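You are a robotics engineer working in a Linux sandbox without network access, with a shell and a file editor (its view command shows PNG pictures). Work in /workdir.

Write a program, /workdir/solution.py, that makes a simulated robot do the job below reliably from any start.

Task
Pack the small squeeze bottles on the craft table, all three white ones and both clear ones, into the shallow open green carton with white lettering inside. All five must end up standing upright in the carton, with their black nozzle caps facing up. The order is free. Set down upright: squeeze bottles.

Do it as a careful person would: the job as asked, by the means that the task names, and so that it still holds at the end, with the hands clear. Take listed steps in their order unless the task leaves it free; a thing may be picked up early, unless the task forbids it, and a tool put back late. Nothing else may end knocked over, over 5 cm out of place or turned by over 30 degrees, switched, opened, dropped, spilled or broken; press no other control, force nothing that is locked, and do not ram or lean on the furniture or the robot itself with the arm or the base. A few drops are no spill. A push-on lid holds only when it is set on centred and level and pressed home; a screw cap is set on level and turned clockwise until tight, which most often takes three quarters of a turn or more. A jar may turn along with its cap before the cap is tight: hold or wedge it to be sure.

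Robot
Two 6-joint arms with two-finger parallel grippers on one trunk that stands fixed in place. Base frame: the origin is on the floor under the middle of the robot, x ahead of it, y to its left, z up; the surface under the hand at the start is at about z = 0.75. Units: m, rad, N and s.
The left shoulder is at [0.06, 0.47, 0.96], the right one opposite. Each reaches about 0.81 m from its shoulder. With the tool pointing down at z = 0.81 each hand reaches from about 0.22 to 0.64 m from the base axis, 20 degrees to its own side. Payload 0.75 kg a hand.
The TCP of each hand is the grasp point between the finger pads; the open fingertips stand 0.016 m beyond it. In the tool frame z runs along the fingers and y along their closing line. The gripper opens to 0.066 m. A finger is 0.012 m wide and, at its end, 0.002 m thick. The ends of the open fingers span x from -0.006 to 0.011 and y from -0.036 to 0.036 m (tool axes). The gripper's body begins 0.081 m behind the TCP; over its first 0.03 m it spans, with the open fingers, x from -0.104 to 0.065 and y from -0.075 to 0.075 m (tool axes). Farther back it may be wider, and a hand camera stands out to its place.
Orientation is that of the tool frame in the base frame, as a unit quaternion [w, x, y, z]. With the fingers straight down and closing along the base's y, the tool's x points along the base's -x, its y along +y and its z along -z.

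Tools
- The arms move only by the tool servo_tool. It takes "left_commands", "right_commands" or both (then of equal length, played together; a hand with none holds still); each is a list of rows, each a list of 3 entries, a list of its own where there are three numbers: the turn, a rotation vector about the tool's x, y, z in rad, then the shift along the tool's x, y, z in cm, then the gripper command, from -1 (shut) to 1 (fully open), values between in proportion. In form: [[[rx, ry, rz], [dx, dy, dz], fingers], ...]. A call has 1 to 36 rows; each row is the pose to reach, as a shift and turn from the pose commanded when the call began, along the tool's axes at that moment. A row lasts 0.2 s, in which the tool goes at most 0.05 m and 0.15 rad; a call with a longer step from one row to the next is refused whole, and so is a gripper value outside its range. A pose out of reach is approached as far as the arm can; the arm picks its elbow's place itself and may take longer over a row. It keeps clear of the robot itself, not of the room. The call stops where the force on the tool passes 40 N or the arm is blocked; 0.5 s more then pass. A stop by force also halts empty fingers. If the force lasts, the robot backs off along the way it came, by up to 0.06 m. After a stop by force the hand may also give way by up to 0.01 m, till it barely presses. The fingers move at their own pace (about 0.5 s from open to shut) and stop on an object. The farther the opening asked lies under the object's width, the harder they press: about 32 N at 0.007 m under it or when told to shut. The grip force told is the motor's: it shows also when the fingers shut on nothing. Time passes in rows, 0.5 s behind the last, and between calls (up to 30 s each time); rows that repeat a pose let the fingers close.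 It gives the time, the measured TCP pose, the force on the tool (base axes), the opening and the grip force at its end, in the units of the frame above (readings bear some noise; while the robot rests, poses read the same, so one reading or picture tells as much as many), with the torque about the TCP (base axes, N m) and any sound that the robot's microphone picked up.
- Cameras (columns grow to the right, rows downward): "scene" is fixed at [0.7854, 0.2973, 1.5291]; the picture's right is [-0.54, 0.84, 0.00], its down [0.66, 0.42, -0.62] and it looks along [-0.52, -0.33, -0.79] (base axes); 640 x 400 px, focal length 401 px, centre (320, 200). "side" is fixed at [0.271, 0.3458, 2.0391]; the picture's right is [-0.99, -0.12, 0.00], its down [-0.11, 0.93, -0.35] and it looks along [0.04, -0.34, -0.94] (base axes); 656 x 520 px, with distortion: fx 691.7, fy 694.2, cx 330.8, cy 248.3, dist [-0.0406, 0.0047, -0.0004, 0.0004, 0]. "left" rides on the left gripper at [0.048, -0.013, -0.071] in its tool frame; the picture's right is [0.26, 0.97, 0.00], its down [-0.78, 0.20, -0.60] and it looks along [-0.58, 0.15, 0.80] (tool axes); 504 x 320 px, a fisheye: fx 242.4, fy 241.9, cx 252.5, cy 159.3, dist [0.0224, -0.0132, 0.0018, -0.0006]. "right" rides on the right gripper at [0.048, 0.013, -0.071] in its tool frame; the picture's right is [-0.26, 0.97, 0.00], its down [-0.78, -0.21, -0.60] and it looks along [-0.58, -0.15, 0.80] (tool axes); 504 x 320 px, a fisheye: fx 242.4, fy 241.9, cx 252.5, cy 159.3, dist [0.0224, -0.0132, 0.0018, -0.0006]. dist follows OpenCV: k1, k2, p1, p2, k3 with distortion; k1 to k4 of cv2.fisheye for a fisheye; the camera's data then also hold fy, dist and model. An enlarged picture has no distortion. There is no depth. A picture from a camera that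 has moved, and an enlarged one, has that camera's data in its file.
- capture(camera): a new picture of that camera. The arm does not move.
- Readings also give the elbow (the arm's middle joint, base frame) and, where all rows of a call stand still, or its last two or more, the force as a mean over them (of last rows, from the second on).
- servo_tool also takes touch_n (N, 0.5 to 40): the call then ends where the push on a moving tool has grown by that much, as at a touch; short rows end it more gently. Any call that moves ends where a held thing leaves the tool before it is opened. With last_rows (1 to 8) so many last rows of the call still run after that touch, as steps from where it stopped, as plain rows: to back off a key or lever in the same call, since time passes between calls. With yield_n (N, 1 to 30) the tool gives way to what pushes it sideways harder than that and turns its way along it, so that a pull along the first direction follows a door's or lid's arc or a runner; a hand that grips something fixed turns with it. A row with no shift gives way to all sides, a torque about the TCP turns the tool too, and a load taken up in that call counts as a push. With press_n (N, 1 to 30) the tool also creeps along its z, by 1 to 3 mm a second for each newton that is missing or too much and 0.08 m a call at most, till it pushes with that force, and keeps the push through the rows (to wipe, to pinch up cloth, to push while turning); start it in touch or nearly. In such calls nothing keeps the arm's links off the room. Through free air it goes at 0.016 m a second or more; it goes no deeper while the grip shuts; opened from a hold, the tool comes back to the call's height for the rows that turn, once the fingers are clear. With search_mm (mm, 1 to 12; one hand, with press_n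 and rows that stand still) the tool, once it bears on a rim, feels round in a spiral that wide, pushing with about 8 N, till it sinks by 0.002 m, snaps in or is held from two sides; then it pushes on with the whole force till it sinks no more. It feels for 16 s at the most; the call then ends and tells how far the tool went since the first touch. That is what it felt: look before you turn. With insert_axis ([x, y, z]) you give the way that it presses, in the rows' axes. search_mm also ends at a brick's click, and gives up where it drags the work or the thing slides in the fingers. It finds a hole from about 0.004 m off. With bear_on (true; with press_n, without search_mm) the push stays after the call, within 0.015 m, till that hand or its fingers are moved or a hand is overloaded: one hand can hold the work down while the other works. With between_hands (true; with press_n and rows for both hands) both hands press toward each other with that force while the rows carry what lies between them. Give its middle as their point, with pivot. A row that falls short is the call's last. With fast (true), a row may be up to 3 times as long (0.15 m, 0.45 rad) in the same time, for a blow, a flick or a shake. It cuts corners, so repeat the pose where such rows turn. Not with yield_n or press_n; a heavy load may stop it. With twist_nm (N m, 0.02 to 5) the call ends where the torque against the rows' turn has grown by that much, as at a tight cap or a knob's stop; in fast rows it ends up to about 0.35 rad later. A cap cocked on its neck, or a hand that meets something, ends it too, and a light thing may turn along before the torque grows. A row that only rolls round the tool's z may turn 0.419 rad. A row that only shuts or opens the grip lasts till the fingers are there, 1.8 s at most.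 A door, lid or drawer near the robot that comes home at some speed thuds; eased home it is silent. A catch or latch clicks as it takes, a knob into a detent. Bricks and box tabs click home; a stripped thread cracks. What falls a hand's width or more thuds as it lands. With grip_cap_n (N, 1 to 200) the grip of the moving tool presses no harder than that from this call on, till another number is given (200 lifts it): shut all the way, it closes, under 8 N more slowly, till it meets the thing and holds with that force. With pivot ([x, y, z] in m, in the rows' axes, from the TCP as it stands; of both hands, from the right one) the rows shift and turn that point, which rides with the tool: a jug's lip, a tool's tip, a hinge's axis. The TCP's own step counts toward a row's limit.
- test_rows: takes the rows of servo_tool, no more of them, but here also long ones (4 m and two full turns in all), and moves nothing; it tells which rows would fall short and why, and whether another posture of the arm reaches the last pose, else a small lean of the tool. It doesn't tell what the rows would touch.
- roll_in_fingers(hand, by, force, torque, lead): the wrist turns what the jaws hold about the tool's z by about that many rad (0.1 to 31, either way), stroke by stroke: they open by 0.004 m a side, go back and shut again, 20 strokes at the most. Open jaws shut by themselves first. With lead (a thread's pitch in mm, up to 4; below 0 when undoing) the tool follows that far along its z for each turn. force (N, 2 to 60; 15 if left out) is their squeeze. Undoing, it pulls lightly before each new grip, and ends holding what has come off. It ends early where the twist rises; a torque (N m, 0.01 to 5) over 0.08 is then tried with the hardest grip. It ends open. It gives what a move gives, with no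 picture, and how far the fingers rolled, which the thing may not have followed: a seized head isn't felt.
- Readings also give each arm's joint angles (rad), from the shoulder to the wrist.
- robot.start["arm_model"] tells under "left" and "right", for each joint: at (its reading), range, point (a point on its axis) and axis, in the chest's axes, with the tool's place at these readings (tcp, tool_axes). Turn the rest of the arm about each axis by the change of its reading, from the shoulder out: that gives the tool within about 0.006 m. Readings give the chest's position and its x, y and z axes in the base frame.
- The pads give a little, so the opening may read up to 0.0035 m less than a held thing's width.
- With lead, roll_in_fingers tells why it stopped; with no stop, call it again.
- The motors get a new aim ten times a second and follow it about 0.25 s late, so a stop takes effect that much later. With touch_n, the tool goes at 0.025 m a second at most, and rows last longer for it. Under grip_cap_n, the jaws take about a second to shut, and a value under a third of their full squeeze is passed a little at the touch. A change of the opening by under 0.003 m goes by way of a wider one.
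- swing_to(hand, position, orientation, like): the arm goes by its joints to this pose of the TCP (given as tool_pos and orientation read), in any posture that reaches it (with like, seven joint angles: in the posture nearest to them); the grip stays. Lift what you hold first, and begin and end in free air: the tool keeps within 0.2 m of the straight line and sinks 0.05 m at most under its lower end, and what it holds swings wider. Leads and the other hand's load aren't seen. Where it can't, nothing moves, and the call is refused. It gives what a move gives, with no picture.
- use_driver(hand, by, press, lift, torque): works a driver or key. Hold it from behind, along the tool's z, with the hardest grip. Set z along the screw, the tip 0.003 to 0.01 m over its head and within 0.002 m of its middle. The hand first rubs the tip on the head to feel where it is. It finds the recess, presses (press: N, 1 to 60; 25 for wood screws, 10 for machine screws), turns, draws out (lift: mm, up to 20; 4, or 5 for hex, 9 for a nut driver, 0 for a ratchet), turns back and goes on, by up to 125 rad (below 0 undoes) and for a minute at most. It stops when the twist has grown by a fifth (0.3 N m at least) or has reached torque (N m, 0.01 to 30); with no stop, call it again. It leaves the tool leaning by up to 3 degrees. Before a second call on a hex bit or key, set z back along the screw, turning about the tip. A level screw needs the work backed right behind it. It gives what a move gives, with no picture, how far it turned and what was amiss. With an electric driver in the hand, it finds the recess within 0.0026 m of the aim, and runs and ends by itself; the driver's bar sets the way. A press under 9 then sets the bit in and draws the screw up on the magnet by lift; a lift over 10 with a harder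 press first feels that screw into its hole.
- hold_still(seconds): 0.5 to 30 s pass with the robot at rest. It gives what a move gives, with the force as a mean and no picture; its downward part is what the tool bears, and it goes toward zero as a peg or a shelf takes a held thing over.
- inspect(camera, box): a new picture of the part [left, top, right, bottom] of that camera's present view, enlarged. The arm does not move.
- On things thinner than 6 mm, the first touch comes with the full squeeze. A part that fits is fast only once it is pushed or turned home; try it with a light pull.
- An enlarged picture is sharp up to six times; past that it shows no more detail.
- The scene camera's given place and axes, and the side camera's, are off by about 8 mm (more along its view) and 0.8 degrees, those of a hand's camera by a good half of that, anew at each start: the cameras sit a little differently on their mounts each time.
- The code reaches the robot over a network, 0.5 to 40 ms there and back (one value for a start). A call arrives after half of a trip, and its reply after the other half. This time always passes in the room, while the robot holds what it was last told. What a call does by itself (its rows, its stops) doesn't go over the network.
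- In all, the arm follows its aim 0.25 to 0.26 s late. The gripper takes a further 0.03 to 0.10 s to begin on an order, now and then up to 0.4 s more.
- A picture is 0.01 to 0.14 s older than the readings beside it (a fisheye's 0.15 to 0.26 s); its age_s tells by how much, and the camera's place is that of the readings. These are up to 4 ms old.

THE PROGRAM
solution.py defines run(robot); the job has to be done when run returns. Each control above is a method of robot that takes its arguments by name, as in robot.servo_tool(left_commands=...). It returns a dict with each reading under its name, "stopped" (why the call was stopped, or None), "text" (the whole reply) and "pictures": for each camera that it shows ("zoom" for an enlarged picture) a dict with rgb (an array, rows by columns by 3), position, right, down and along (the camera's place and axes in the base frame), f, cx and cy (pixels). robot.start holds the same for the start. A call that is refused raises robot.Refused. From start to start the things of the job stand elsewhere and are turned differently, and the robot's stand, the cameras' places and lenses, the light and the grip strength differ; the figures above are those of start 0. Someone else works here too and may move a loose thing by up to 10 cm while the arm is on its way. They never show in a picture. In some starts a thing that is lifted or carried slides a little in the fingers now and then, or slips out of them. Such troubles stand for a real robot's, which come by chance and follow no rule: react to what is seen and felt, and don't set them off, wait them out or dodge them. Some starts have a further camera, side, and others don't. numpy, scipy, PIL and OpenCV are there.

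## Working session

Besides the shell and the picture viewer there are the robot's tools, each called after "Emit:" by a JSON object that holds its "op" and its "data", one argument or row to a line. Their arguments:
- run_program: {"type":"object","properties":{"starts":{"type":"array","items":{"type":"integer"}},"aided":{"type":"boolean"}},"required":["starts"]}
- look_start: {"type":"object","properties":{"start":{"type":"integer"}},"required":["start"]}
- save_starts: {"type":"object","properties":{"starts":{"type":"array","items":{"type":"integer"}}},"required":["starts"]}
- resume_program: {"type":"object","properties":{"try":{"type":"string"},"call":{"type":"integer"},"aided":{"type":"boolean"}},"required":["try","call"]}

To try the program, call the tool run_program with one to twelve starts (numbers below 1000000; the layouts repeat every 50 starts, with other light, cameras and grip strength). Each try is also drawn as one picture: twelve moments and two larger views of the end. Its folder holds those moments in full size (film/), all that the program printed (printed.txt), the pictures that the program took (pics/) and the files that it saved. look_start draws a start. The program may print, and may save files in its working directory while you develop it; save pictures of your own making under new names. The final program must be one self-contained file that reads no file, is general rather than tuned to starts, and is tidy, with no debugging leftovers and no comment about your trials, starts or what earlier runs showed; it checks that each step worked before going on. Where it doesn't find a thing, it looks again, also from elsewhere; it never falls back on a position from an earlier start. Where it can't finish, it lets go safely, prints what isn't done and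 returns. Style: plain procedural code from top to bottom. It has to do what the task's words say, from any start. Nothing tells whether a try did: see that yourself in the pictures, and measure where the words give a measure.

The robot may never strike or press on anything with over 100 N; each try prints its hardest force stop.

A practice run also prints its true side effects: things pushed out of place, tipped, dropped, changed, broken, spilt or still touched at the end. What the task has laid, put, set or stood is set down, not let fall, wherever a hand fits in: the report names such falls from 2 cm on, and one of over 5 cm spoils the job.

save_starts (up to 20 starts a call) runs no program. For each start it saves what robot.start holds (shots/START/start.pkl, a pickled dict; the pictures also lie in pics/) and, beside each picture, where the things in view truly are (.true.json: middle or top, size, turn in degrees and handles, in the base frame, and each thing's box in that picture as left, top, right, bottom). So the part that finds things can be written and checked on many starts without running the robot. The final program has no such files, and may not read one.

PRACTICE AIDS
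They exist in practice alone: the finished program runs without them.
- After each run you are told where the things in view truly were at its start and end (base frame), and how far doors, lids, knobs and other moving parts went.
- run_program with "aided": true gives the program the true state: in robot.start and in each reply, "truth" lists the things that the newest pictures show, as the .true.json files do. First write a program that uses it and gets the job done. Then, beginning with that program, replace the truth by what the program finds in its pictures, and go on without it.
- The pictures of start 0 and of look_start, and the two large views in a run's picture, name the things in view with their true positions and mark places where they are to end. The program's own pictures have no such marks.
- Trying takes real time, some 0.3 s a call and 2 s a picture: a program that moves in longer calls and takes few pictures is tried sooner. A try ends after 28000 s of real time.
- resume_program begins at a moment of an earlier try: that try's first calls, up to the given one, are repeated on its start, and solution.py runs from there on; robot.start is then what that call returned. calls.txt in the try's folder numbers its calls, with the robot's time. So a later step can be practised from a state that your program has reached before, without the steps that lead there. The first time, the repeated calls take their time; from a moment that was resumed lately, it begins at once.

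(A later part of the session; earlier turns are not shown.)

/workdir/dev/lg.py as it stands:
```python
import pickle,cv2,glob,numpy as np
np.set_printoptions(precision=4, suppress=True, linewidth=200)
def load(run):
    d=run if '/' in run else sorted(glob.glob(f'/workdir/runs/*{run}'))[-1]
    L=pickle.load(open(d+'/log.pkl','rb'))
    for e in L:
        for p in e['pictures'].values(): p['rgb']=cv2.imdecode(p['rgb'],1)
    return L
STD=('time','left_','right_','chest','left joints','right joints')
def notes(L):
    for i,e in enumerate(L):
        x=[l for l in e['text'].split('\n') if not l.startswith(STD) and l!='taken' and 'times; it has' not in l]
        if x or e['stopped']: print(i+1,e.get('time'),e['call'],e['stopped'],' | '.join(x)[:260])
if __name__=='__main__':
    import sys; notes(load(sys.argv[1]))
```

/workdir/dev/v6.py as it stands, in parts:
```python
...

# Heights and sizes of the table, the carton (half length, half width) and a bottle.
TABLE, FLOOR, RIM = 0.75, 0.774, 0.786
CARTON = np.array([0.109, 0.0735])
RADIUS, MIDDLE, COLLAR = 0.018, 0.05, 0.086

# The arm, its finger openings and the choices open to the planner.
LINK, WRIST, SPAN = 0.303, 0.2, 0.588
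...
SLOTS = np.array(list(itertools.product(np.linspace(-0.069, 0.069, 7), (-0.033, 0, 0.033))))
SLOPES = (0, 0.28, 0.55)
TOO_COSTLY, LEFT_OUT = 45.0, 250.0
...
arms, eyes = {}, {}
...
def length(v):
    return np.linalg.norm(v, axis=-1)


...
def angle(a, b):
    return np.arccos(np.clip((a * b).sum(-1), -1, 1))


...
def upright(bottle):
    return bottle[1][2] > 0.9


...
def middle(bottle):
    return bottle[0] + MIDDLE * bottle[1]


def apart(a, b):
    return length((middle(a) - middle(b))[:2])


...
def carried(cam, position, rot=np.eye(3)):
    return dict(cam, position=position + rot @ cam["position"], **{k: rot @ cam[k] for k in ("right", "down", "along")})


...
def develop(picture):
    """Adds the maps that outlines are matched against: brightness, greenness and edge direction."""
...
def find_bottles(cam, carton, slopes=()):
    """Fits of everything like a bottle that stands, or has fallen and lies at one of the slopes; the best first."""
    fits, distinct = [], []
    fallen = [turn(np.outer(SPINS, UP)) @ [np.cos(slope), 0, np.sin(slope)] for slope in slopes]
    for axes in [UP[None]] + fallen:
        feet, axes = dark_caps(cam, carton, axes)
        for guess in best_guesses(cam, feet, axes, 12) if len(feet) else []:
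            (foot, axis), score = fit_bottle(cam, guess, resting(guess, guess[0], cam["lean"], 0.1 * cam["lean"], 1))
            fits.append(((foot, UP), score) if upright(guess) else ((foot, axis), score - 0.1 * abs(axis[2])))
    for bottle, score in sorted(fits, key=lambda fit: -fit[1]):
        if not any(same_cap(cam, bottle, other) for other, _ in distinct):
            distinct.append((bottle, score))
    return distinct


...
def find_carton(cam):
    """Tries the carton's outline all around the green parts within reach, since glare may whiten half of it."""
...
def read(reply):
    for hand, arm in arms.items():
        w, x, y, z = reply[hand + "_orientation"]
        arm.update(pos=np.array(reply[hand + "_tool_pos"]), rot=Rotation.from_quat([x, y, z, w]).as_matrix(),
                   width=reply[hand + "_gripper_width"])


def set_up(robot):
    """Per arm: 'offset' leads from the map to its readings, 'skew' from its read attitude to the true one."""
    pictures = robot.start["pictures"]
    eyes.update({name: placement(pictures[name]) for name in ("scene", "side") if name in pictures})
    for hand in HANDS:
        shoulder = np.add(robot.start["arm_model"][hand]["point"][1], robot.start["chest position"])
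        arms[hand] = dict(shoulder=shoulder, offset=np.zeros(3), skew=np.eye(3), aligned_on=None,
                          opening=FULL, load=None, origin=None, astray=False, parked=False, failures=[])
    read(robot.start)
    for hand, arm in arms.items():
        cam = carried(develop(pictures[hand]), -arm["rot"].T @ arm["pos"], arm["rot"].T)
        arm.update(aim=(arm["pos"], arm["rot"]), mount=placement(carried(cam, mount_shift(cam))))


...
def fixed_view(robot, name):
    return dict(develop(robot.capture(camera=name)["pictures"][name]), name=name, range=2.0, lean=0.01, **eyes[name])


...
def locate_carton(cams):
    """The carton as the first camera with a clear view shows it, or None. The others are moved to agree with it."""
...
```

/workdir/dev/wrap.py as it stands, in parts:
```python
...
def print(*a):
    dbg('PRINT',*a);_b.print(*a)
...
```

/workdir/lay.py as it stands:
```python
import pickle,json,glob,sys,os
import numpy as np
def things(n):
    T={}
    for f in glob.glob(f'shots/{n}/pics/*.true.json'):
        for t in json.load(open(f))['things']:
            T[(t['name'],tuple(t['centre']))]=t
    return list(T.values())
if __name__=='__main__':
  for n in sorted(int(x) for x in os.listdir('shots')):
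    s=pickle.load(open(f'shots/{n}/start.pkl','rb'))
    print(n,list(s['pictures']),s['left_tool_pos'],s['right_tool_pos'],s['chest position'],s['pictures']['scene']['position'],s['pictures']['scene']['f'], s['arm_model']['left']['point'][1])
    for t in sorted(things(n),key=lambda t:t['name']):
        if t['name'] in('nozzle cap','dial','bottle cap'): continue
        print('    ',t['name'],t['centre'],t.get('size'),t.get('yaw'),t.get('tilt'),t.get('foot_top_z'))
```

View /workdir/runs/018_start516/film.png

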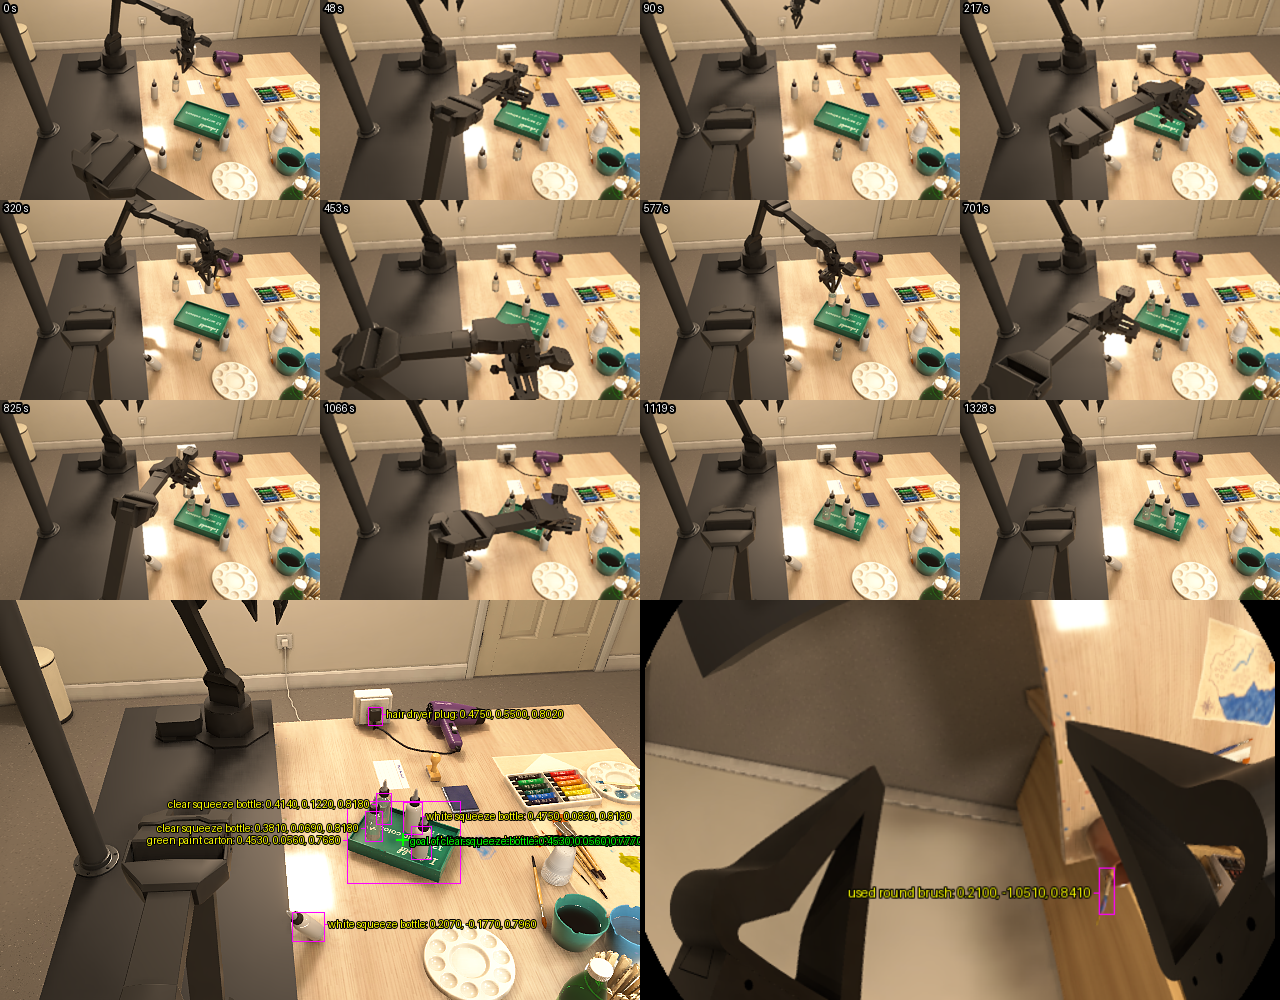

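```bash
cd /workdir && cat > t46.py <<'E'
import sys,pickle,types,time,re;sys.path.insert(0,'dev')
import numpy as np
from lg import load
V=types.ModuleType('v');exec(open(sys.argv[1]).read(),V.__dict__)
V.dbg=lambda *a:None
np.set_printoptions(precision=3,suppress=True,linewidth=220)
L=load(sys.argv[2]);R=types.SimpleNamespace(start=L[0]);V.arms.clear();V.set_up(R)
print([ (t['name'],t) for t in L[-1].get('truth',[]) if 'white squeeze' in t['name']][:3] if L[-1].get('truth') else '')
SL=eval(sys.argv[3])
tgt=np.array([0.21,-0.17])
carton=None
for i,e in enumerate(L):
    if e['call']!='capture' or i<45: continue
    for n,p in e['pictures'].items():
        if n in('scene','side'):
            if not (i<60 or i>505): continue
            cam=dict(V.develop(p),name=n,range=2.0,lean=0.01)
            carton,_=V.find_carton(cam)
        else:
            if i>120: continue
            arm=V.arms[n];V.read(e) if n+'_tool_pos' in e else V.read(L[i-1])
            cam=V.carried(dict(V.develop(p),name=n,range=0.42,lean=0.04,**arm['mount']),arm['pos'],arm['rot'])
        t=time.time();F=V.find_bottles(cam,carton,SL)
        print(i,n,'%.1fs'%(time.time()-t),*['%s %.2f'%(np.r_[b],s) for b,s in F if V.length(V.middle(b)[:2]-tgt)<0.06][:2])
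E
python t46.py dev/v6.py 018_start516 "(0,0.28,0.55,0.8,1.05)"; cat dev/mont.py
```

```text
[('white squeeze bottle', {'name': 'white squeeze bottle', 'centre': [0.475, 0.003, 0.818], 'size': [0.036, 0.036, 0.088], 'yaw': -86.0, 'tilt': 0, 'foot_top_z': [0.774, 0.862]}), ('white squeeze bottle', {'name': 'white squeeze bottle', 'centre': [0.207, -0.177, 0.796], 'size': [0.036, 0.036, 0.088], 'yaw': -58.0, 'tilt': 30, 'foot_top_z': [0.747, 0.844]}), ('white squeeze bottle', {'name': 'white squeeze bottle', 'centre': [0.475, 0.083, 0.818], 'size': [0.036, 0.036, 0.088], 'yaw': 136.0, 'tilt': 0, 'foot_top_z': [0.774, 0.862]})]
46 scene 15.1s [ 0.23  -0.163  0.757 -0.445 -0.129  0.886] 0.75
47 side 14.5s [ 0.221 -0.164  0.757 -0.441 -0.125  0.889] 0.78
53 left 6.9s [ 0.22  -0.149  0.727 -0.505 -0.16   0.848] 0.72
60 right 7.8s
67 left 4.5s
74 left 6.6s
81 right 5.7s
88 right 7.4s
95 left 5.1s
102 left 7.2s
109 right 3.8s [ 0.229 -0.173  0.744 -0.435 -0.086  0.896] 0.76 [ 0.194 -0.092  0.757  0.026 -0.935  0.352] 0.38
116 right 6.1s
509 scene 14.2s [ 0.233 -0.161  0.758 -0.46  -0.192  0.867] 0.74
510 side 14.2s [ 0.224 -0.162  0.758 -0.461 -0.178  0.869] 0.79
import sys,numpy as np
from PIL import Image, ImageDraw
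def mont(files,out,cols,w=None,h=None):
    ims=[Image.open(f).convert('RGB') if isinstance(f,str) else Image.fromarray(f) for f in files]
    w=w or ims[0].width; h=h or int(ims[0].height*w/ims[0].width)
    rows=(len(ims)+cols-1)//cols
    M=Image.new('RGB',(cols*w,rows*h))
    for i,im in enumerate(ims):
        s=min(w/im.width,h/im.height)
        im=im.resize((int(im.width*s),int(im.height*s)),Image.LANCZOS)
        if isinstance(files[i],str): ImageDraw.Draw(im).text((3,3),files[i].split('/')[-1],fill=(0,255,255))
        M.paste(im,(i%cols*w,i//cols*h))
    M.save(out)
if __name__=='__main__':
    mont(sys.argv[4:],sys.argv[1],int(sys.argv[2]),int(sys.argv[3]))
```

```bash
cd /workdir && cp dev/v6.py dev/v7.py && python - <<'E'
p='dev/v7.py';s=open(p).read()
def rep(a,b):
    global s
    assert s.count(a)==1,(s.count(a),a);s=s.replace(a,b)
rep("SLOPES = (0, 0.28, 0.55)","SLOPES = (0, 0.28, 0.55, 0.8, 1.05)")
rep("return bottle[1][2] > 0.9\n","return bottle[1][2] > 0.99\n")
open(p,'w').write(s)
E
cat t31.py; echo ----; cat t37.py; ls shots | tr '\n' ' '
```

```text
import sys,pickle,time;sys.path.insert(0,'dev')
import numpy as np;np.set_printoptions(precision=4,suppress=True,linewidth=200)
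import v4
from v4 import *
from lay import things
log=[]
v4.dbg=lambda *a:log.append(a)
for n in map(int,sys.argv[1:]):
    class R:
        start=pickle.load(open(f'shots/{n}/start.pkl','rb'));Refused=KeyError
        def test_rows(**k): return dict(text='')
    t0=time.time();set_up(R);T=things(n)
    cam=dict(develop(R.start['pictures']['scene']),range=2,lean=0.01);t1=time.time()
    c,sc=find_carton(cam);t2=time.time()
    t=[t for t in T if 'carton' in t['name']][0];true=np.r_[t['centre'][:2],np.radians(t['yaw'])]
    F=find_bottles(cam,c);t3=time.time()
    B=[(np.r_[t['centre'][:2],TABLE],UP) for t in T if 'squeeze' in t['name']]
    out=[];log.clear()
    while True:
        t4=time.time();s=plan_packing(R,true,B)
        if s is None: break
        out.append('%s%d(%.1fs)'%(s['hand'][0],round(np.degrees(s['put'][5])),time.time()-t4))
        B=[b for b in B if b is not s['bottle']]+[s['goal']]
    print(n,'%.1f %.1f %.1f'%(t1-t0,t2-t1,t3-t2),(1000*(c-true)[:2]).round(),'%.2f'%sc,[round(float(f[1]),2) for f in F[:7]],'cost %.1f'%log[0][1],' '.join(out),sum(map(packed,B)))
----
import sys,pickle,time;sys.path.insert(0,'dev')
import numpy as np;np.set_printoptions(precision=3,suppress=True,linewidth=200)
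import v5
from v5 import *
from lay import things
v5.dbg=lambda *a:None
for n in map(int,sys.argv[1:]):
    class R:
        start=pickle.load(open(f'shots/{n}/start.pkl','rb'));Refused=KeyError
        def capture(camera): return R.start
    set_up(R);T=things(n)
    cams=[fixed_view(R,k) for k in eyes];c=locate_carton(cams)
    F=[[b for b,s in find_bottles(cam,c) if s>SURE] for cam in cams]
    d=[round(1000*min(apart(b,a) for a in F[0])) for b in F[1]]
    t=[t for t in T if 'carton' in t['name']][0]
    print(n,(1000*(c[:2]-t['centre'][:2])).round(),len(F[0]),d,['%.2f'%carton_score(cam,c)[0] for cam in cams],[parking_place(h)[:2].round(2).tolist() for h in HANDS])
0 1 10 11 12 13 14 15 16 17 18 19 2 3 4 5 500 501 502 503 504 505 506 507 508 509 510 511 512 513 514 515 516 517 518 519 6 7 8 9 
```

```bash
cd /workdir && cat > t47.py <<'E'
import sys,pickle,time,types;sys.path.insert(0,'dev')
import numpy as np;np.set_printoptions(precision=3,suppress=True,linewidth=200)
V=types.ModuleType('v');exec(open(sys.argv[1]).read(),V.__dict__)
V.dbg=lambda *a:None
from lay import things
for n in map(int,sys.argv[2:]):
    class R:
        start=pickle.load(open(f'shots/{n}/start.pkl','rb'));Refused=KeyError
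        def capture(camera): return R.start
    V.arms.clear();V.eyes.clear();V.set_up(R);T=things(n)
    B=[(np.r_[t['centre'][:2],V.TABLE],V.UP) for t in T if 'squeeze' in t['name']]
    cams=[V.fixed_view(R,k) for k in V.eyes];c=V.locate_carton(cams)
    out=[]
    for cam in cams:
        F=V.find_bottles(cam,c,V.SLOPES)
        lean=[(b,s) for b,s in F if not V.upright(b)]
        wrong=[(b,s) for b,s in lean if s>0.5 and min(V.apart(b,o) for o in B)<0.035]
        fp=[(b,s) for b,s in lean if min(V.apart(b,o) for o in B)>=0.035][:1]
        out.append('%s up %d wrong %s fp %s'%(cam['name'],sum(s>V.LIKELY for b,s in F if V.upright(b)),['%s %.2f'%(np.r_[b],s) for b,s in wrong],['%.2f z%.1f'%(s,b[1][2]) for b,s in fp]))
    print(n,' | '.join(out),flush=True)
E
export OMP_NUM_THREADS=1 OPENBLAS_NUM_THREADS=1
(python t47.py dev/v7.py $(seq 0 13) > o0.txt 2>&1 &) ; timeout 570 python t47.py dev/v7.py $(seq 506 519) > o1.txt 2>&1; sleep 5; cat o0.txt o1.txt
```

```text
0 scene up 5 wrong [] fp ['0.50 z0.5'] | side up 5 wrong [] fp ['0.53 z-0.0']
1 scene up 5 wrong [] fp ['0.44 z0.3'] | side up 4 wrong [] fp ['0.55 z-0.0']
2 scene up 5 wrong [] fp ['0.53 z-0.0'] | side up 3 wrong [] fp ['0.60 z0.0']
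3 scene up 5 wrong [] fp ['0.46 z0.5'] | side up 5 wrong [] fp ['0.65 z0.0']
4 scene up 5 wrong [] fp ['0.42 z0.3'] | side up 5 wrong [] fp ['0.60 z-0.0']
5 scene up 5 wrong ['[ 0.332  0.061  0.767 -0.33   0.944  0.003] 0.52'] fp ['0.52 z-0.0'] | side up 5 wrong [] fp ['0.50 z0.3']
6 scene up 5 wrong [] fp ['0.53 z0.9'] | side up 5 wrong [] fp ['0.53 z0.0']
7 scene up 5 wrong [] fp ['0.52 z-0.0'] | side up 5 wrong [] fp ['0.55 z0.0']
8 scene up 5 wrong [] fp ['0.50 z0.0'] | side up 5 wrong [] fp ['0.63 z0.3']
9 scene up 5 wrong [] fp ['0.41 z0.7'] | side up 5 wrong [] fp ['0.51 z0.0']
10 scene up 5 wrong [] fp ['0.55 z-0.0'] | side up 5 wrong [] fp ['0.45 z0.0']
11 scene up 5 wrong [] fp ['0.51 z0.9'] | side up 5 wrong [] fp ['0.46 z-0.0']
12 scene up 5 wrong [] fp ['0.54 z0.0'] | side up 6 wrong [] fp ['0.50 z-0.0']
13 scene up 5 wrong [] fp ['0.50 z0.3'] | side up 5 wrong [] fp ['0.63 z0.0']
506 scene up 5 wrong [] fp ['0.55 z0.0'] | side up 5 wrong [] fp ['0.58 z0.0']
507 scene up 5 wrong [] fp ['0.54 z0.3'] | side up 5 wrong [] fp ['0.57 z0.0']
508 scene up 5 wrong ['[ 0.421  0.198  0.768 -0.192  0.981  0.007] 0.56'] fp ['0.46 z0.9'] | side up 5 wrong [] fp ['0.52 z0.6']
509 scene up 5 wrong [] fp ['0.44 z-0.0'] | side up 5 wrong [] fp ['0.61 z0.0']
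510 scene up 4 wrong ['[ 0.242  0.056  0.754 -0.235  0.147  0.961] 0.75'] fp ['0.56 z0.0'] | side up 5 wrong [] fp ['0.62 z0.3']
511 scene up 5 wrong [] fp ['0.46 z0.3'] | side up 4 wrong [] fp ['0.57 z-0.0']
512 scene up 5 wrong [] fp ['0.42 z0.0'] | side up 5 wrong [] fp ['0.55 z-0.0']
513 scene up 4 wrong ['[ 0.375  0.301  0.754  0.043 -0.279  0.959] 0.76'] fp ['0.55 z0.0'] | side up 2 wrong [] fp ['0.51 z0.3']
514 scene up 5 wrong [] fp ['0.48 z0.0'] | side up 5 wrong [] fp ['0.60 z-0.0']
515 scene up 5 wrong [] fp ['0.40 z0.3'] | side up 5 wrong [] fp ['0.51 z0.0']
516 scene up 5 wrong [] fp ['0.55 z0.3'] | side up 5 wrong [] fp ['0.55 z0.0']
517 scene up 5 wrong [] fp ['0.46 z0.0'] | side up 5 wrong [] fp ['0.50 z0.0']
518 scene up 5 wrong [] fp ['0.41 z0.3'] | side up 5 wrong [] fp ['0.59 z-0.0']
519 scene up 5 wrong [] fp ['0.50 z-0.0'] | side up 4 wrong [] fp ['0.55 z0.3']
```

```bash
cd /workdir && python - <<'E'
p='dev/v7.py';s=open(p).read()
def rep(a,b):
    global s
    assert s.count(a)==1,(s.count(a),a);s=s.replace(a,b)
rep("""            fits.append(((foot, UP), score) if upright(guess) else ((foot, axis), score - 0.1 * abs(axis[2])))
""","""            if upright(guess):
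                fits.append(((foot, UP), score))
            elif angle(axis, UP) > TIPPING:
                fits.append(((foot, axis), score - 0.1 * abs(axis[2])))
""")
rep("RADIUS, MIDDLE, COLLAR = 0.018, 0.05, 0.086\n","RADIUS, MIDDLE, COLLAR = 0.018, 0.05, 0.086\nTIPPING = np.radians(22)\n")
rep("# Heights and sizes of the table, the carton (half length, half width) and a bottle.","# Heights and sizes of the table, the carton (half length, half width) and a bottle, and the lean at which it falls.")
open(p,'w').write(s)
E
cat > t48.py <<'E'
import sys,pickle,types,time,re;sys.path.insert(0,'dev')
import numpy as np
from lg import load
V=types.ModuleType('v');exec(open(sys.argv[1]).read(),V.__dict__)
V.dbg=lambda *a:None
np.set_printoptions(precision=3,suppress=True,linewidth=220)
for run in sys.argv[2:]:
    L=load(run);R=types.SimpleNamespace(start=L[0]);V.arms.clear();V.eyes.clear();V.set_up(R)
    for name in ('scene','side'):
        E=[e for e in L if e['call']=='capture' and name in e['pictures']]
        if not E: continue
        cam=dict(V.develop(E[-1]['pictures'][name]),name=name,range=2.0,lean=0.01)
        carton,_=V.find_carton(cam)
        F=V.find_bottles(cam,carton,V.SLOPES)
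        print(run,name,[round(float(s),2) for b,s in F if V.upright(b)][:6],['%s %.2f'%(np.r_[b],s) for b,s in F if not V.upright(b) and s>0.6],flush=True)
E
export OMP_NUM_THREADS=1 OPENBLAS_NUM_THREADS=1
ls runs | grep -E "^01[2-8]" | tr '\n' ' '
(timeout 560 python t48.py dev/v7.py $(ls runs | grep -E "^01[78]") > o0.txt 2>&1 &) ; timeout 560 python t48.py dev/v7.py $(ls runs | grep -E "^01[3-6]" | head -14) > o1.txt 2>&1; sleep 5; cat o0.txt o1.txt
```

```text
012_start200 012_start201 012_start202 012_start206 012_start209 012_start211 012_start213 012_start215 014_start209 014_start500 014_start503 014_start504 014_start506 014_start510 014_start516 014_start519 015_start200 015_start510 015_start516 016_start200 016_start500 016_start510 016_start516 017_start550 017_start553 017_start556 017_start559 017_start562 017_start566 018_start200 018_start500 018_start516 018_start553 018_start562 018_start566 017_start550 scene [0.86, 0.86, 0.84, 0.8, 0.77, 0.32] []
017_start550 side [0.88, 0.86, 0.85, 0.82, 0.73, 0.19] []
017_start553 scene [0.87, 0.83, 0.82, 0.76, 0.71] []
017_start553 side [0.72, 0.72, 0.72, 0.71, 0.58, 0.44] []
017_start556 scene [0.92, 0.85, 0.81, 0.79, 0.75] []
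017_start556 side [0.79, 0.76, 0.74, 0.73, 0.69, 0.4] []
017_start559 scene [0.84, 0.8, 0.76, 0.73, 0.28] ['[ 0.235 -0.127  0.767 -0.43   0.903 -0.015] 0.78']
017_start559 side [0.8, 0.77, 0.7, 0.69, 0.38, 0.32] ['[ 0.22  -0.121  0.766 -0.429  0.903  0.025] 0.72']
017_start562 scene [0.8, 0.77, 0.76, 0.76, 0.74, 0.36] []
017_start562 side [0.93, 0.87, 0.83, 0.82, 0.8, 0.32] []
017_start566 scene [0.82, 0.82, 0.8, 0.75, 0.72, 0.43] []
017_start566 side [0.87, 0.85, 0.84, 0.8, 0.73, 0.51] []
018_start200 scene [0.87, 0.86, 0.82, 0.81, 0.79, 0.34] []
018_start200 side [0.87, 0.85, 0.83, 0.78, 0.76, 0.38] []
018_start500 scene [0.8, 0.73, 0.7, 0.62, 0.57, 0.38] []
018_start500 side [0.82, 0.78, 0.76, 0.75, 0.68, 0.43] []
018_start516 scene [0.76, 0.7, 0.66, 0.61, 0.34, 0.33] ['[ 0.233 -0.161  0.758 -0.46  -0.192  0.867] 0.74']
018_start516 side [0.84, 0.82, 0.79, 0.76, 0.41, 0.34] ['[ 0.224 -0.162  0.758 -0.461 -0.178  0.869] 0.79']
014_start209 scene [0.83, 0.79, 0.77, 0.76, 0.69, 0.48] []
014_start500 scene [0.83, 0.78, 0.66, 0.62, 0.38, 0.29] ['[ 0.399 -0.14   0.763 -0.905 -0.422  0.05 ] 0.85']
014_start503 scene [0.87, 0.87, 0.84, 0.74, 0.69, 0.46] []
014_start504 scene [0.77, 0.7, 0.68, 0.66, 0.6, 0.28] []
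014_start506 scene [0.88, 0.88, 0.83, 0.78, 0.77, 0.44] []
014_start510 scene [0.83, 0.75, 0.74, 0.73, 0.71, 0.42] []
014_start516 scene [0.77, 0.69, 0.67, 0.61, 0.33, 0.28] ['[ 0.229 -0.153  0.768 -0.406  0.914 -0.014] 0.68']
014_start519 scene [0.86, 0.83, 0.83, 0.79, 0.69, 0.46] []
015_start200 scene [0.87, 0.85, 0.78, 0.76] []
015_start510 scene [0.83, 0.8, 0.77, 0.73, 0.56, 0.39] []
015_start510 side [0.91, 0.9, 0.88, 0.82, 0.82, 0.48] []
015_start516 scene [0.82, 0.81, 0.78, 0.71, 0.39, 0.36] []
016_start200 scene [0.89, 0.86, 0.84, 0.8, 0.79, 0.34] []
016_start500 scene [0.77, 0.75, 0.65, 0.64, 0.61, 0.38] []
016_start510 scene [0.79, 0.77, 0.74, 0.74, 0.73, 0.42] []
016_start510 side [0.94, 0.9, 0.88, 0.87, 0.82, 0.47] []
```

```bash
cd /workdir && export OMP_NUM_THREADS=1 OPENBLAS_NUM_THREADS=1; python t41.py dev/v7.py 018_start516 017_start559 2>&1 | cut -c1-250; cat dev/replay.py; cat dev/sumry.py; cat dev/v7.py dev/wrap.py > solution.py
```

```text
018_start516 [0.459 0.065 2.564] [array([ 0.233, -0.161,  0.758, -0.46 , -0.192,  0.867])] 5
    aside 4.390087894662274 right (0.05, 0.06) [ 0.233 -0.161  0.758 -0.46  -0.192  0.867] take [ 0.206 -0.174  0.814  3.07  -0.254  0.324] goal [ 0.33 -0.06  0.75  0.    0.    1.  ] put [2.036 0.    0.785]
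  -> right [ 0.233 -0.161  0.758 -0.46  -0.192  0.867] to [ 0.33 -0.06  0.75  0.    0.    1.  ] 0.5s
  -> left [ 0.33 -0.06  0.75  0.    0.    1.  ] to [0.441 0.037 0.774 0.    0.    1.   ] 0.1s
  packed 5 of 5
017_start559 [0.336 0.047 1.573] [array([ 0.235, -0.127,  0.767, -0.43 ,  0.903, -0.015])] 5
    aside 16.540992642313903 right (0.018, 0.06) [ 0.235 -0.127  0.767 -0.43   0.903 -0.015] take [ 0.231 -0.114  0.774  2.011  0.259  0.508] goal [ 0.331 -0.23   0.768 -0.029  1.     0.   ] put [ 1.6   -0.003  0.524]
  -> right [ 0.235 -0.127  0.767 -0.43   0.903 -0.015] to [ 0.331 -0.23   0.768 -0.029  1.     0.   ] 1.6s
    aside 8.396289986214171 right (0.05, 0.06) [ 0.331 -0.23   0.768 -0.029  1.     0.   ] take [ 0.328 -0.171  0.773  1.6   -0.265 -0.436] goal [ 0.48 -0.06  0.75  0.    0.    1.  ] put [1.821 0.    1.134]
  -> right [ 0.331 -0.23   0.768 -0.029  1.     0.   ] to [ 0.48 -0.06  0.75  0.    0.    1.  ] 0.2s
  -> right [ 0.48 -0.06  0.75  0.    0.    1.  ] to [ 0.303 -0.022  0.774  0.     0.     1.   ] 0.2s
  packed 5 of 5
import sys; sys.path.insert(0,'/workdir/dev')
import numpy as np, cv2, importlib, types, pickle
from lg import load
class Refused(Exception): pass
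class Fake:
    def __init__(s,L): s.L=L; s.i=1; s.start=L[0]; s.Refused=Refused
    def __getattr__(s,n):
        def f(**k):
            e=s.L[s.i]; s.i+=1
            assert e['call']==n,(s.i,e['call'],n)
            return e
        return f
if __name__=='__main__':
    import v3 as V
    V.dbg=lambda *a:None
    out=[]
    for run in sys.argv[2:]:
        L=load(run); R=Fake(L); V.arms.clear()
        cl,si=V.check_load,V.sight
        def check_load(robot,hand):
            ld=V.arms[hand]['load']; r=cl(robot,hand)
            out.append(dict(kind='held',run=run,n=R.i,hand=hand,guess=ld,fit=V.arms[hand]['load'],mount=V.arms[hand]['mount'],pic=L[R.i-1]['pictures'][hand],up=V.UP@(V.arms[hand]['rot']@V.arms[hand]['skew'])))
            return r
        def sight(robot,hand,bottle,radius,level):
            sk=V.arms[hand]['skew']; r=si(robot,hand,bottle,radius,level); a=V.arms[hand]
            out.append(dict(kind='look',run=run,n=R.i,hand=hand,guess=bottle,fit=r,mount=a['mount'],pic=L[R.i-1]['pictures'][hand],pos=a['pos'],axes=a['rot']@sk,radius=radius,level=level))
            return r
        V.check_load,V.sight=check_load,sight
        try: V.run(R)
        except Exception as e: print(run,'ERR',repr(e)[:200])
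        V.check_load,V.sight=cl,si
    pickle.dump(out,open(sys.argv[1],'wb'))
import sys,glob,re,numpy as np
for d in sorted(glob.glob(f'/workdir/runs/{sys.argv[1]}_start*')):
    T=open(d+'/dbg.txt').read().split('\n')
    ev=[l[:170] for l in T if re.search('FAILED|DISTURBED|STOPPED|UNREACH|Traceback|Error|out of reach|RECOVER',l)]
    looks=[max(float(x) for x in re.findall(r'\] (-?\d\.\d\d)',l)) for l in T if ' look ' in l]
    held=[float(l.split('] ')[-1].split()[0]) for l in T if ' held ' in l]
    slides=[np.abs(np.array(l.split('[')[1].split(']')[0].split(),float)).max() for l in T if ' held ' in l]
    H=[float(T[i].split(' h ')[1]) for i in range(len(T)-2) if ' down ' in T[i] and ' down ' not in T[i+2]]
    cams=[l.split()[3] for l in T if ' bottle ' in l and l.split()[2]=='bottle']
    print(d.split('/')[-1],T[-2].split()[0],'plans',sum(' plan ' in l for l in T),'look min %.2f held min %.2f slide %.1f'%(min(looks+[9]),min(held+[9]),max(slides+[0])),'h',np.round(H).astype(int).tolist(),'cams',{c:cams.count(c) for c in set(cams)})
    for l in ev[:int(sys.argv[2]) if len(sys.argv)>2 else 6]: print('     ',l)
```

Emit:
{"op": "run_program", "data": {
  "starts": [516],
  "aided": true
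}}

```text
start 516: the program ran to its end; ended at 457 s after 342 calls; force stops 0; side effects: none; picture: runs/019_start516/film.png
truly, at the start (base frame, m): white squeeze bottle middle [0.509, -0.105, 0.794], turned -82.0 degrees; green paint carton middle [0.453, 0.056, 0.768], turned 146.0 degrees; clear squeeze bottle middle [0.369, 0.303, 0.794], turned -30.0 degrees; white squeeze bottle middle [0.243, -0.163, 0.794], turned -55.0 degrees; white squeeze bottle middle [0.253, 0.258, 0.794], turned -166.0 degrees; clear squeeze bottle middle [0.388, -0.141, 0.794], turned -75.0 degrees; nozzle cap middle [0.369, 0.303, 0.85], turned -30.0 degrees; nozzle cap middle [0.253, 0.258, 0.85], turned -166.0 degrees; work card middle [0.48, 0.32, 0.75], turned -90.0 degrees; stoneware jar middle [0.455, -0.57, 0.802], turned -180.0 degrees; mug lid middle [0.583, -0.576, 0.88], turned -180.0 degrees; rubber stamp middle [0.59, 0.3, 0.786], turned -90.0 degrees; bottle cap middle [0.673, -0.623, 0.959], turned 168.0 degrees; blue ink pad middle [0.632, 0.195, 0.756], turned -90.0 degrees; nozzle cap middle [0.509, -0.105, 0.85], turned -82.0 degrees; nozzle cap middle [0.388, -0.141, 0.85], turned -75.0 degrees
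truly, at the end (base frame, m): white squeeze bottle middle [0.455, 0.051, 0.818], turned -124.0 degrees; green paint carton middle [0.454, 0.056, 0.768], turned 146.0 degrees; clear squeeze bottle middle [0.423, 0.116, 0.818], turned -63.0 degrees; white squeeze bottle middle [0.38, 0.065, 0.818], turned 69.0 degrees; white squeeze bottle middle [0.535, 0.044, 0.818], turned -41.0 degrees; clear squeeze bottle middle [0.491, -0.015, 0.818], turned -1.0 degrees; hair dryer plug middle [0.475, 0.55, 0.802], turned 0.0 degrees; used round brush middle [0.21, -1.051, 0.841], turned -180.0 degrees
truly, parts that move: dial turns from 0 (shut) to 355 (open) degrees: 0 at the start, 0 to 0 on the way, 0 at the end; dryer switch slides from 0 (shut) to 12 (open) mm: -0 at the start, -0 to -0 on the way, -0 at the end
All 5 bottles stand upright in the carton.
```

```bash
cd /workdir && sed -n 40,52p runs/018_start516/calls.txt | cut -c1-150; grep -n "FAILED\|STOPPED" runs/017_start559/dbg.txt | head -20 | cut -c1-150; python - <<'E'
import sys;sys.path.insert(0,'dev')
from lg import load
import types,numpy as np,pickle
V=types.ModuleType('v');exec(open('dev/v7.py').read(),V.__dict__)
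for run in ('018_start516','017_start559'):
    L=load(run);V.arms.clear();V.eyes.clear();V.set_up(types.SimpleNamespace(start=L[0]))
    def lit(x):
        if isinstance(x,np.ndarray): return 'np.array(%r)'%x.tolist()
        if isinstance(x,dict): return '{'+','.join('%r:%s'%(k,lit(v)) for k,v in x.items())+'}'
        if isinstance(x,tuple): return '('+','.join(map(lit,x))+',)'
        return repr(x)
    open('dev/res_%s.py'%run[-3:],'w').write('''
def set_up(robot):
    arms.update(%s);eyes.update(%s)
    read(robot.hold_still(seconds=0.5))
    for arm in arms.values(): arm["aim"]=(arm["pos"],arm["rot"])
'''%(lit(V.arms),lit(V.eyes)))
E
cat dev/v7.py dev/wrap.py dev/res_516.py > solution.py; python -c "import solution"
```

```text
40 79.5 s hold_still
41 79.5 s capture
42 81.7 s servo_tool
43 84.6 s servo_tool
44 90.5 s servo_tool
45 93.2 s servo_tool
46 93.2 s capture
47 93.3 s capture
48 104.3 s inspect
49 117.5 s servo_tool
50 120.6 s servo_tool
51 121.3 s servo_tool
52 122.3 s hold_still
44:  75.8 #45 PICK FAILED
168: 245.9 #159 PICK FAILED
290: 407.5 #271 PICK FAILED
311: 442.5 #292 STOPPED stopped in row 1 (right hand): the force on the tool passed its limit at 46 N (the readings are from after the stop); the comm
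313: 442.5 #292 PICK FAILED
335: 486.3 #315 STOPPED stopped in row 3 (right hand): the force on the tool passed its limit at 58 N (the readings are from after the stop); the comm
337: 486.3 #315 PICK FAILED
364: 529.5 #342 STOPPED stopped in row 1 (right hand): the force on the tool passed its limit at 47 N (the readings are from after the stop); the comm
366: 529.5 #342 PICK FAILED
396: 571.7 #372 PICK FAILED
418: 613.4 #395 STOPPED stopped in row 3 (right hand): the force on the tool passed its limit at 49 N (the readings are from after the stop); the comm
420: 613.4 #395 PICK FAILED
449: 658.3 #425 STOPPED stopped in row 1 (right hand): the force on the tool passed its limit at 48 N (the readings are from after the stop); the comm
451: 658.3 #425 PICK FAILED
```

Emit:
{"op": "resume_program", "data": {
  "try": "018_start516",
  "call": 45,
  "aided": true
}}

```text
start 516: the program ran to its end; ended at 710 s after 379 calls; force stops 1, the hardest at 40 N; side effects: none; picture: runs/020_start516/film.png
truly, at the start (base frame, m): white squeeze bottle middle [0.509, -0.105, 0.794], turned -82.0 degrees; green paint carton middle [0.453, 0.056, 0.768], turned 146.0 degrees; clear squeeze bottle middle [0.369, 0.303, 0.794], turned -30.0 degrees; white squeeze bottle middle [0.243, -0.163, 0.794], turned -55.0 degrees; white squeeze bottle middle [0.253, 0.258, 0.794], turned -166.0 degrees; clear squeeze bottle middle [0.388, -0.141, 0.794], turned -75.0 degrees; nozzle cap middle [0.369, 0.303, 0.85], turned -30.0 degrees; nozzle cap middle [0.253, 0.258, 0.85], turned -166.0 degrees; work card middle [0.48, 0.32, 0.75], turned -90.0 degrees; stoneware jar middle [0.455, -0.57, 0.802], turned -180.0 degrees; mug lid middle [0.583, -0.576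, 0.88], turned -180.0 degrees; rubber stamp middle [0.59, 0.3, 0.786], turned -90.0 degrees; bottle cap middle [0.673, -0.623, 0.959], turned 168.0 degrees; blue ink pad middle [0.632, 0.195, 0.756], turned -90.0 degrees; nozzle cap middle [0.509, -0.105, 0.85], turned -82.0 degrees; nozzle cap middle [0.388, -0.141, 0.85], turned -75.0 degrees
truly, at the end (base frame, m): white squeeze bottle middle [0.494, -0.008, 0.818], turned -102.0 degrees; green paint carton middle [0.454, 0.056, 0.768], turned 146.0 degrees; clear squeeze bottle middle [0.475, 0.083, 0.818], turned -87.0 degrees; white squeeze bottle middle [0.396, 0.051, 0.818], turned -1.0 degrees; white squeeze bottle middle [0.42, 0.118, 0.818], turned -110.0 degrees; clear squeeze bottle middle [0.531, 0.045, 0.818], turned -62.0 degrees; hair dryer plug middle [0.475, 0.55, 0.802], turned 0.0 degrees; used round brush middle [0.21, -1.051, 0.841], turned -180.0 degrees
truly, parts that move: dial turns from 0 (shut) to 355 (open) degrees: 0 at the start, 0 to 0 on the way, 0 at the end; dryer fan turns from 0 (shut) to 360 (open) degrees: -0.1 at the start, -0.1 to -0.1 on the way, -0.1 at the end; dryer switch slides from 0 (shut) to 12 (open) mm: -0 at the start, -0 to -0 on the way, -0 at the end
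All 5 bottles stand upright in the carton.
```

```bash
cd /workdir && d=runs/020_start516; python dev/sumry.py 020; grep -v "watch\| down " $d/dbg.txt | cut -c1-210 | sed -n 14,75p
```

```text
020_start516 692.7 plans 6 look min 0.70 held min 0.78 slide 2.4 h [8, 0, 2, 0, 7, 1, 5] cams {'scene': 44}
       159.1 #27 UNREACHABLE right hand would fall short: row 5, 6, 7, 8, 9, 10, 11, 12, 13, 14, 15, 16, 17 (row 5: joint 6 at its end (1 is at the shoulder); short by 0.031 m 
       159.1 #28 UNREACHABLE right hand would fall short: row 5, 6, 7, 8, 9, 10, 11, 12, 13, 14, 15 (row 5: joint 6 at its end (1 is at the shoulder); short by 0.031 m and 1.62
       159.1 #29 UNREACHABLE right hand would fall short: row 5, 6, 7, 8, 9, 10, 11, 12, 13, 14, 15, 16, 17, 18, 19, 20, 21, 22, 23, 24 (row 5: joint 6 at its end (1 is at the 
       159.1 #30 UNREACHABLE right hand would fall short: row 5, 6, 7, 8, 9, 10, 11, 12, 13, 14, 15 (row 5: joint 6 at its end (1 is at the shoulder); short by 0.029 m and 1.55
       159.1 #31 UNREACHABLE right hand would fall short: row 5, 6, 7, 8, 9, 10, 11, 12, 13, 14, 15, 16, 17, 18, 19, 20, 21, 22, 23, 24 (row 5: joint 6 at its end (1 is at the 
       159.1 #32 UNREACHABLE right hand would fall short: row 5, 6, 7, 8, 9, 10, 11, 12, 13, 14, 15 (row 5: joint 6 at its end (1 is at the shoulder); short by 0.029 m and 1.50
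 133.9 #14 align left [ -7.1 -10.3  -1.6] [-3.6  2.8  4.4] 0.6464021 offset [ -7.1 -10.3  -1.6]
 135.2 #15 move left [ 0.3741  0.1518  1.     -0.7157 -0.0801  0.4067] err [  0.3   7.6 -22.5] F [0.0, 1.2, -9.3] w 0.0656 
 138.3 #16 move left [0.2901 0.47   1.06   0.     0.     0.    ] err [ 2.1  4.4 -5.3] F [-1.1, -1.4, -10.1] w 0.0656 
 141.0 #17 move left [0.1745 0.6695 1.06   1.05   0.     0.    ] err [ 1.8 -0.2  0. ] F [-5.2, -9.9, -7.0] w 0.0656 
 144.9 #18 move right [ 0.2901 -0.47    1.06    0.      0.      0.    ] err [-4.  -1.8 -2.2] F [-10.4, -1.0, -6.6] w 0.066 
 148.4 #19 move right [ 0.3868 -0.0325  0.985   0.9294  0.      0.4   ] err [ 0.7 -8.3 -9.2] F [-10.6, -15.0, -2.5] w 0.066 
 149.4 #20 move right [ 0.3868 -0.0325  0.9482  0.9294  0.      0.4   ] err [ 2.1 -3.9 -2.7] F [2.6, 1.8, 5.9] w 0.066 
 150.4 #22 align right [ -3.5 -11.5  -4. ] [ 1.9 -1.5  2.2] 0.668756 offset [ -3.5 -11.5  -4. ]
 151.6 #23 move right [ 0.3868 -0.0325  1.      0.9674 -0.0027  0.4431] err [  0.4  -4.8 -28.7] F [-0.1, -1.5, -8.0] w 0.066 
 155.2 #24 move right [ 0.2901 -0.47    1.06    0.      0.      0.    ] err [-1.2  0.2 -5.4] F [2.9, 2.3, -4.9] w 0.066 
 159.1 #25 move right [ 0.0534 -0.6999  1.06   -1.6     0.      0.    ] err [ 0.6  3.8 -2.5] F [1.6, 9.4, -6.2] w 0.066 
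 159.1 #26 aside 4.563 right (0.05, 0.06) [ 0.2306 -0.1627  0.7572 -0.4465 -0.1319  0.885 ] take [ 0.2051 -0.171   0.814   3.1913 -0.1232  0.3158] goal [ 0.33 -0.06  0.75  0.    0.    1.  ] put [-0.0586  0.    
 159.1 #27 UNREACHABLE right hand would fall short: row 5, 6, 7, 8, 9, 10, 11, 12, 13, 14, 15, 16, 17 (row 5: joint 6 at its end (1 is at the shoulder); short by 0.031 m and 1.623 rad; another posture of the ar
 159.1 #28 UNREACHABLE right hand would fall short: row 5, 6, 7, 8, 9, 10, 11, 12, 13, 14, 15 (row 5: joint 6 at its end (1 is at the shoulder); short by 0.031 m and 1.623 rad; another posture of the arm reache
 159.1 #28 aside 5.77 right (0.05, 0.06) [ 0.2306 -0.1627  0.7572 -0.4465 -0.1319  0.885 ] take [ 0.2069 -0.1708  0.813   3.1913 -0.1232  0.4904] goal [0.28 0.12 0.75 0.   0.   1.  ] put [ 1.9994 -0.      0.959
 159.1 #29 UNREACHABLE right hand would fall short: row 5, 6, 7, 8, 9, 10, 11, 12, 13, 14, 15, 16, 17, 18, 19, 20, 21, 22, 23, 24 (row 5: joint 6 at its end (1 is at the shoulder); short by 0.029 m and 1.553 ra
 159.1 #30 UNREACHABLE right hand would fall short: row 5, 6, 7, 8, 9, 10, 11, 12, 13, 14, 15 (row 5: joint 6 at its end (1 is at the shoulder); short by 0.029 m and 1.553 rad; another posture of the arm reache
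 159.1 #30 aside 7.488 right (0.05, 0.06) [ 0.2306 -0.1627  0.7572 -0.4465 -0.1319  0.885 ] take [ 0.2087 -0.1705  0.8117  3.1913 -0.1232  0.6649] goal [ 0.33 -0.18  0.75  0.    0.    1.  ] put [1.8685 0.     1
 159.1 #31 UNREACHABLE right hand would fall short: row 5, 6, 7, 8, 9, 10, 11, 12, 13, 14, 15, 16, 17, 18, 19, 20, 21, 22, 23, 24 (row 5: joint 6 at its end (1 is at the shoulder); short by 0.029 m and 1.501 ra
 159.1 #32 UNREACHABLE right hand would fall short: row 5, 6, 7, 8, 9, 10, 11, 12, 13, 14, 15 (row 5: joint 6 at its end (1 is at the shoulder); short by 0.029 m and 1.501 rad; another posture of the arm reache
 159.1 #32 aside 7.853 right (0.05, 0.06) [ 0.2306 -0.1627  0.7572 -0.4465 -0.1319  0.885 ] take [ 0.2108 -0.1705  0.8121  0.0497  0.1232 -0.3158] goal [ 0.33 -0.24  0.75  0.    0.    1.  ] put [-0.3414  0.    
 163.3 #34 move right [ 0.2901 -0.47    1.06    0.      0.      0.    ] err [-4.8 -1.9 -2.2] F [-9.5, -1.4, -6.7] w 0.0598 
 165.7 #35 move right [ 0.2197 -0.2025  0.985   0.0497  0.1232 -0.3158] err [-0.8 -6.1 -6.2] F [-7.7, -9.5, -3.2] w 0.0598 
 166.6 #36 move right [ 0.2197 -0.2025  0.925   0.0497  0.1232 -0.3158] err [ 1.  -3.6 -0.5] F [2.0, 1.6, 6.1] w 0.0598 
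 168.7 #39 look 0.05 tcp [ 0.2208 -0.206   0.9225] [ 3. -5.  1.][-0.8  1.8 -0.2] 0.88 [ 3. -5.  4.][-6.4  1.8 -3.5] 0.48 [ 3. -5.  0.][-0.5  1.7 -0. ] 0.87
 170.1 #40 move right [ 0.2469 -0.195   0.925   0.0355  0.0957 -0.304 ] err [-1.3 -5.5 -5.3] F [-9.9, -9.3, -2.0] w 0.0598 
 171.2 #41 move right [ 0.2339 -0.1858  0.8854  0.0355  0.0957 -0.304 ] err [ 4.7 -4.3 -0.4] F [2.8, 0.6, 5.3] w 0.0598 
 172.2 #43 look 0.016 tcp [ 0.2383 -0.1902  0.8845] [-1.  1.  1.][-0.1 -0.2 -0.1] 0.87 [-2.  1.  9.][-3.8 -1.  -2.3] 0.45 [-1.  1.  1.][-0.3 -0.2 -0.2] 0.87
 173.6 #44 move right [ 0.2148 -0.1824  0.8442  0.0373  0.0994 -0.2985] err [ 3.8 -3.8  0.4] F [2.6, 1.9, 6.4] w 0.0598 
 174.6 #46 look 0.01 tcp [ 0.2181 -0.1863  0.8441] [-1.  1.  2.][ 0.1 -0.2  0. ] 0.88 [-2.  0.  7.][-4.7 -0.6 -2.8] 0.44 [-2.  1.  2.][ 0.3 -0.2  0.1] 0.88
 176.7 #47 move right [ 0.2045 -0.1794  0.8123  0.0391  0.1029 -0.2997] err [ 3.4 -4.3 -0.1] F [3.3, 2.1, 6.0] w 0.0598 
 177.7 #49 look 0.01 tcp [ 0.2077 -0.1839  0.8118] [-1.  1.  0.][ 0.2 -0.1  0.1] 0.84 [-1.  1.  0.][ 0.2 -0.1  0.1] 0.85 [-1.  1.  0.][ 0.2 -0.1  0.1] 0.84
 179.9 #50 move right [ 0.2045 -0.1794  0.8123  0.0391  0.1029 -0.2997] err [ 2.7 -4.1 -0.8] F [0.5, -3.1, 8.4] w 0.0345 
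 182.6 #51 move right [ 0.2045 -0.1794  0.995   0.0391  0.1029 -0.2997] err [  0.9  -4.  -16.3] F [0.4, 0.3, -10.5] w 0.033 
 183.6 #53 held [ 0.6 -2.3  1. ] local [-1.7 -0.1  9.5] axis [-22.4  -3.8] 0.777 w 0.033
 189.3 #54 move right [ 0.3313 -0.2531  0.985  -0.3414  0.0012 -0.7289] err [-0.9 -3.9 -5.1] F [-14.7, -6.0, -3.6] w 0.033 
 190.3 #56 held [-0.1  0.1  0.1] local [-1.8 -0.1  9.6] axis [-0.1  1. ] 0.7971 w 0.033
 194.2 #57 move right [ 0.3319 -0.2493  0.97   -0.3414  0.0006 -0.7292] err [ 2.3 -4.8 -1.1] F [3.4, 0.8, 4.4] w 0.033 
 198.8 #60 move right [ 0.3313 -0.2532  0.8343 -0.3414  0.0006 -0.7292] err [ 2.3 -3.4 -1.2] F [1.3, 0.6, 4.0] w 0.033 
 200.7 #63 held [-0.2 -0.   0.1] local [-1.9 -0.1  9.8] axis [0.2 0.8] 0.8312 w 0.033
 200.7 #63 goal [ 0.33 -0.24  0.75] local [-0.0605  0.326 ]
 201.5 #64 move right [ 0.3294 -0.2495  0.8265 -0.3414  0.0001 -0.7306] err [ 3.1 -6.4 -1.8] F [3.8, 0.5, 5.2] w 0.033 
 202.4 #65 move right [ 0.3294 -0.2495  0.8205 -0.3414  0.0001 -0.7306] err [ 2.5 -5.5 -1.3] F [4.1, 1.0, 4.9] w 0.033 
 203.4 #66 move right [ 0.3294 -0.2495  0.8145 -0.3414  0.0001 -0.7306] err [ 2.2 -5.6 -1.3] F [3.7, 0.5, 4.1] w 0.033 
 204.3 #67 move right [ 0.3294 -0.2495  0.8085 -0.3414  0.0001 -0.7306] err [ 2.2 -5.5  3.6] F [-1.1, -2.5, 13.0] w 0.033 
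 205.8 #68 move right [ 0.3294 -0.2495  0.8085 -0.3414  0.0001 -0.7306] err [ 1.3 -5.7 -2.2] F [-2.0, -0.6, 4.3] w 0.0603 
 208.9 #69 move right [ 0.4278 -0.2845  0.94   -0.3414  0.0001 -0.7306] err [-1.3 -2.6 -4.3] F [-20.9, -4.4, -2.1] w 0.0603 
 210.0 #70 move right [ 0.4278 -0.2845  1.     -0.3414  0.0001 -0.7306] err [  1.   -2.1 -21.4] F [-1.7, -0.5, -7.8] w 0.0603 
 212.9 #71 move right [ 0.2901 -0.47    1.06    0.      0.      0.    ] err [ 2.1  0.1 -3. ] F [10.9, 1.2, 7.4] w 0.0661 
 216.9 #72 move right [ 0.0534 -0.6999  1.06   -1.6     0.      0.    ] err [ 0.9  3.3 -2.4] F [0.5, 10.9, -6.4] w 0.0661 
 216.9 #74 carton scene [0.4594 0.0652 2.5567] 0.809 side [0.4598 0.0651 2.5561] 0.8048
 216.9 #74 bottle scene [ 0.395  -0.1328  0.7498]  0.8282 0.8282
 216.9 #74 bottle scene [ 0.3316 -0.2419  0.7499]  0.8216 0.8216
 216.9 #74 bottle scene [ 0.5161 -0.0977  0.75  ]  0.7919 0.7919
 216.9 #74 bottle scene [0.3768 0.3148 0.7499]  0.7768 0.7768
 216.9 #75 bottle scene [0.2598 0.2688 0.7498]  0.7091 0.7531
 216.9 #75 plan 9.811 left [ 0.396  -0.1346  0.8076 -1.0637  0.      0.7854] [ 0.5372  0.0542  0.8318 -0.1949  0.      0.7854]
 239.0 #77 move left [0.2901 0.47   1.06   0.     0.     0.    ] err [-3.5  5.7 -2.2] F [-10.7, 0.4, -7.1] w 0.0596 
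 243.5 #78 move left [ 0.3312 -0.041   0.985  -1.0637  0.      0.7854] err [  2.7  11.2 -12.9] F [-8.4, 15.1, -0.6] w 0.0596 
 244.4 #79 move left [ 0.3312 -0.041   0.925  -1.0637  0.      0.7854] err [ 3.8  7.  -5.1] F [1.2, -4.3, 5.2] w 0.0596 
 246.5 #82 look 0.05 tcp [ 0.3347 -0.0331  0.9176] [-9. -8.  0.][ 0.6  0.7 -0. ] 0.91 [-9. -8.  0.][ 0.6  0.8 -0. ] 0.91 [-9. -8.  0.][ 0.6  0.7 -0. ] 0.91
 248.6 #83 move left [ 0.3554 -0.1047  0.8532 -1.0637  0.      0.7854] err [  3.4  13.4 -13.4] F [-7.4, 18.9, 4.1] w 0.0596 
```

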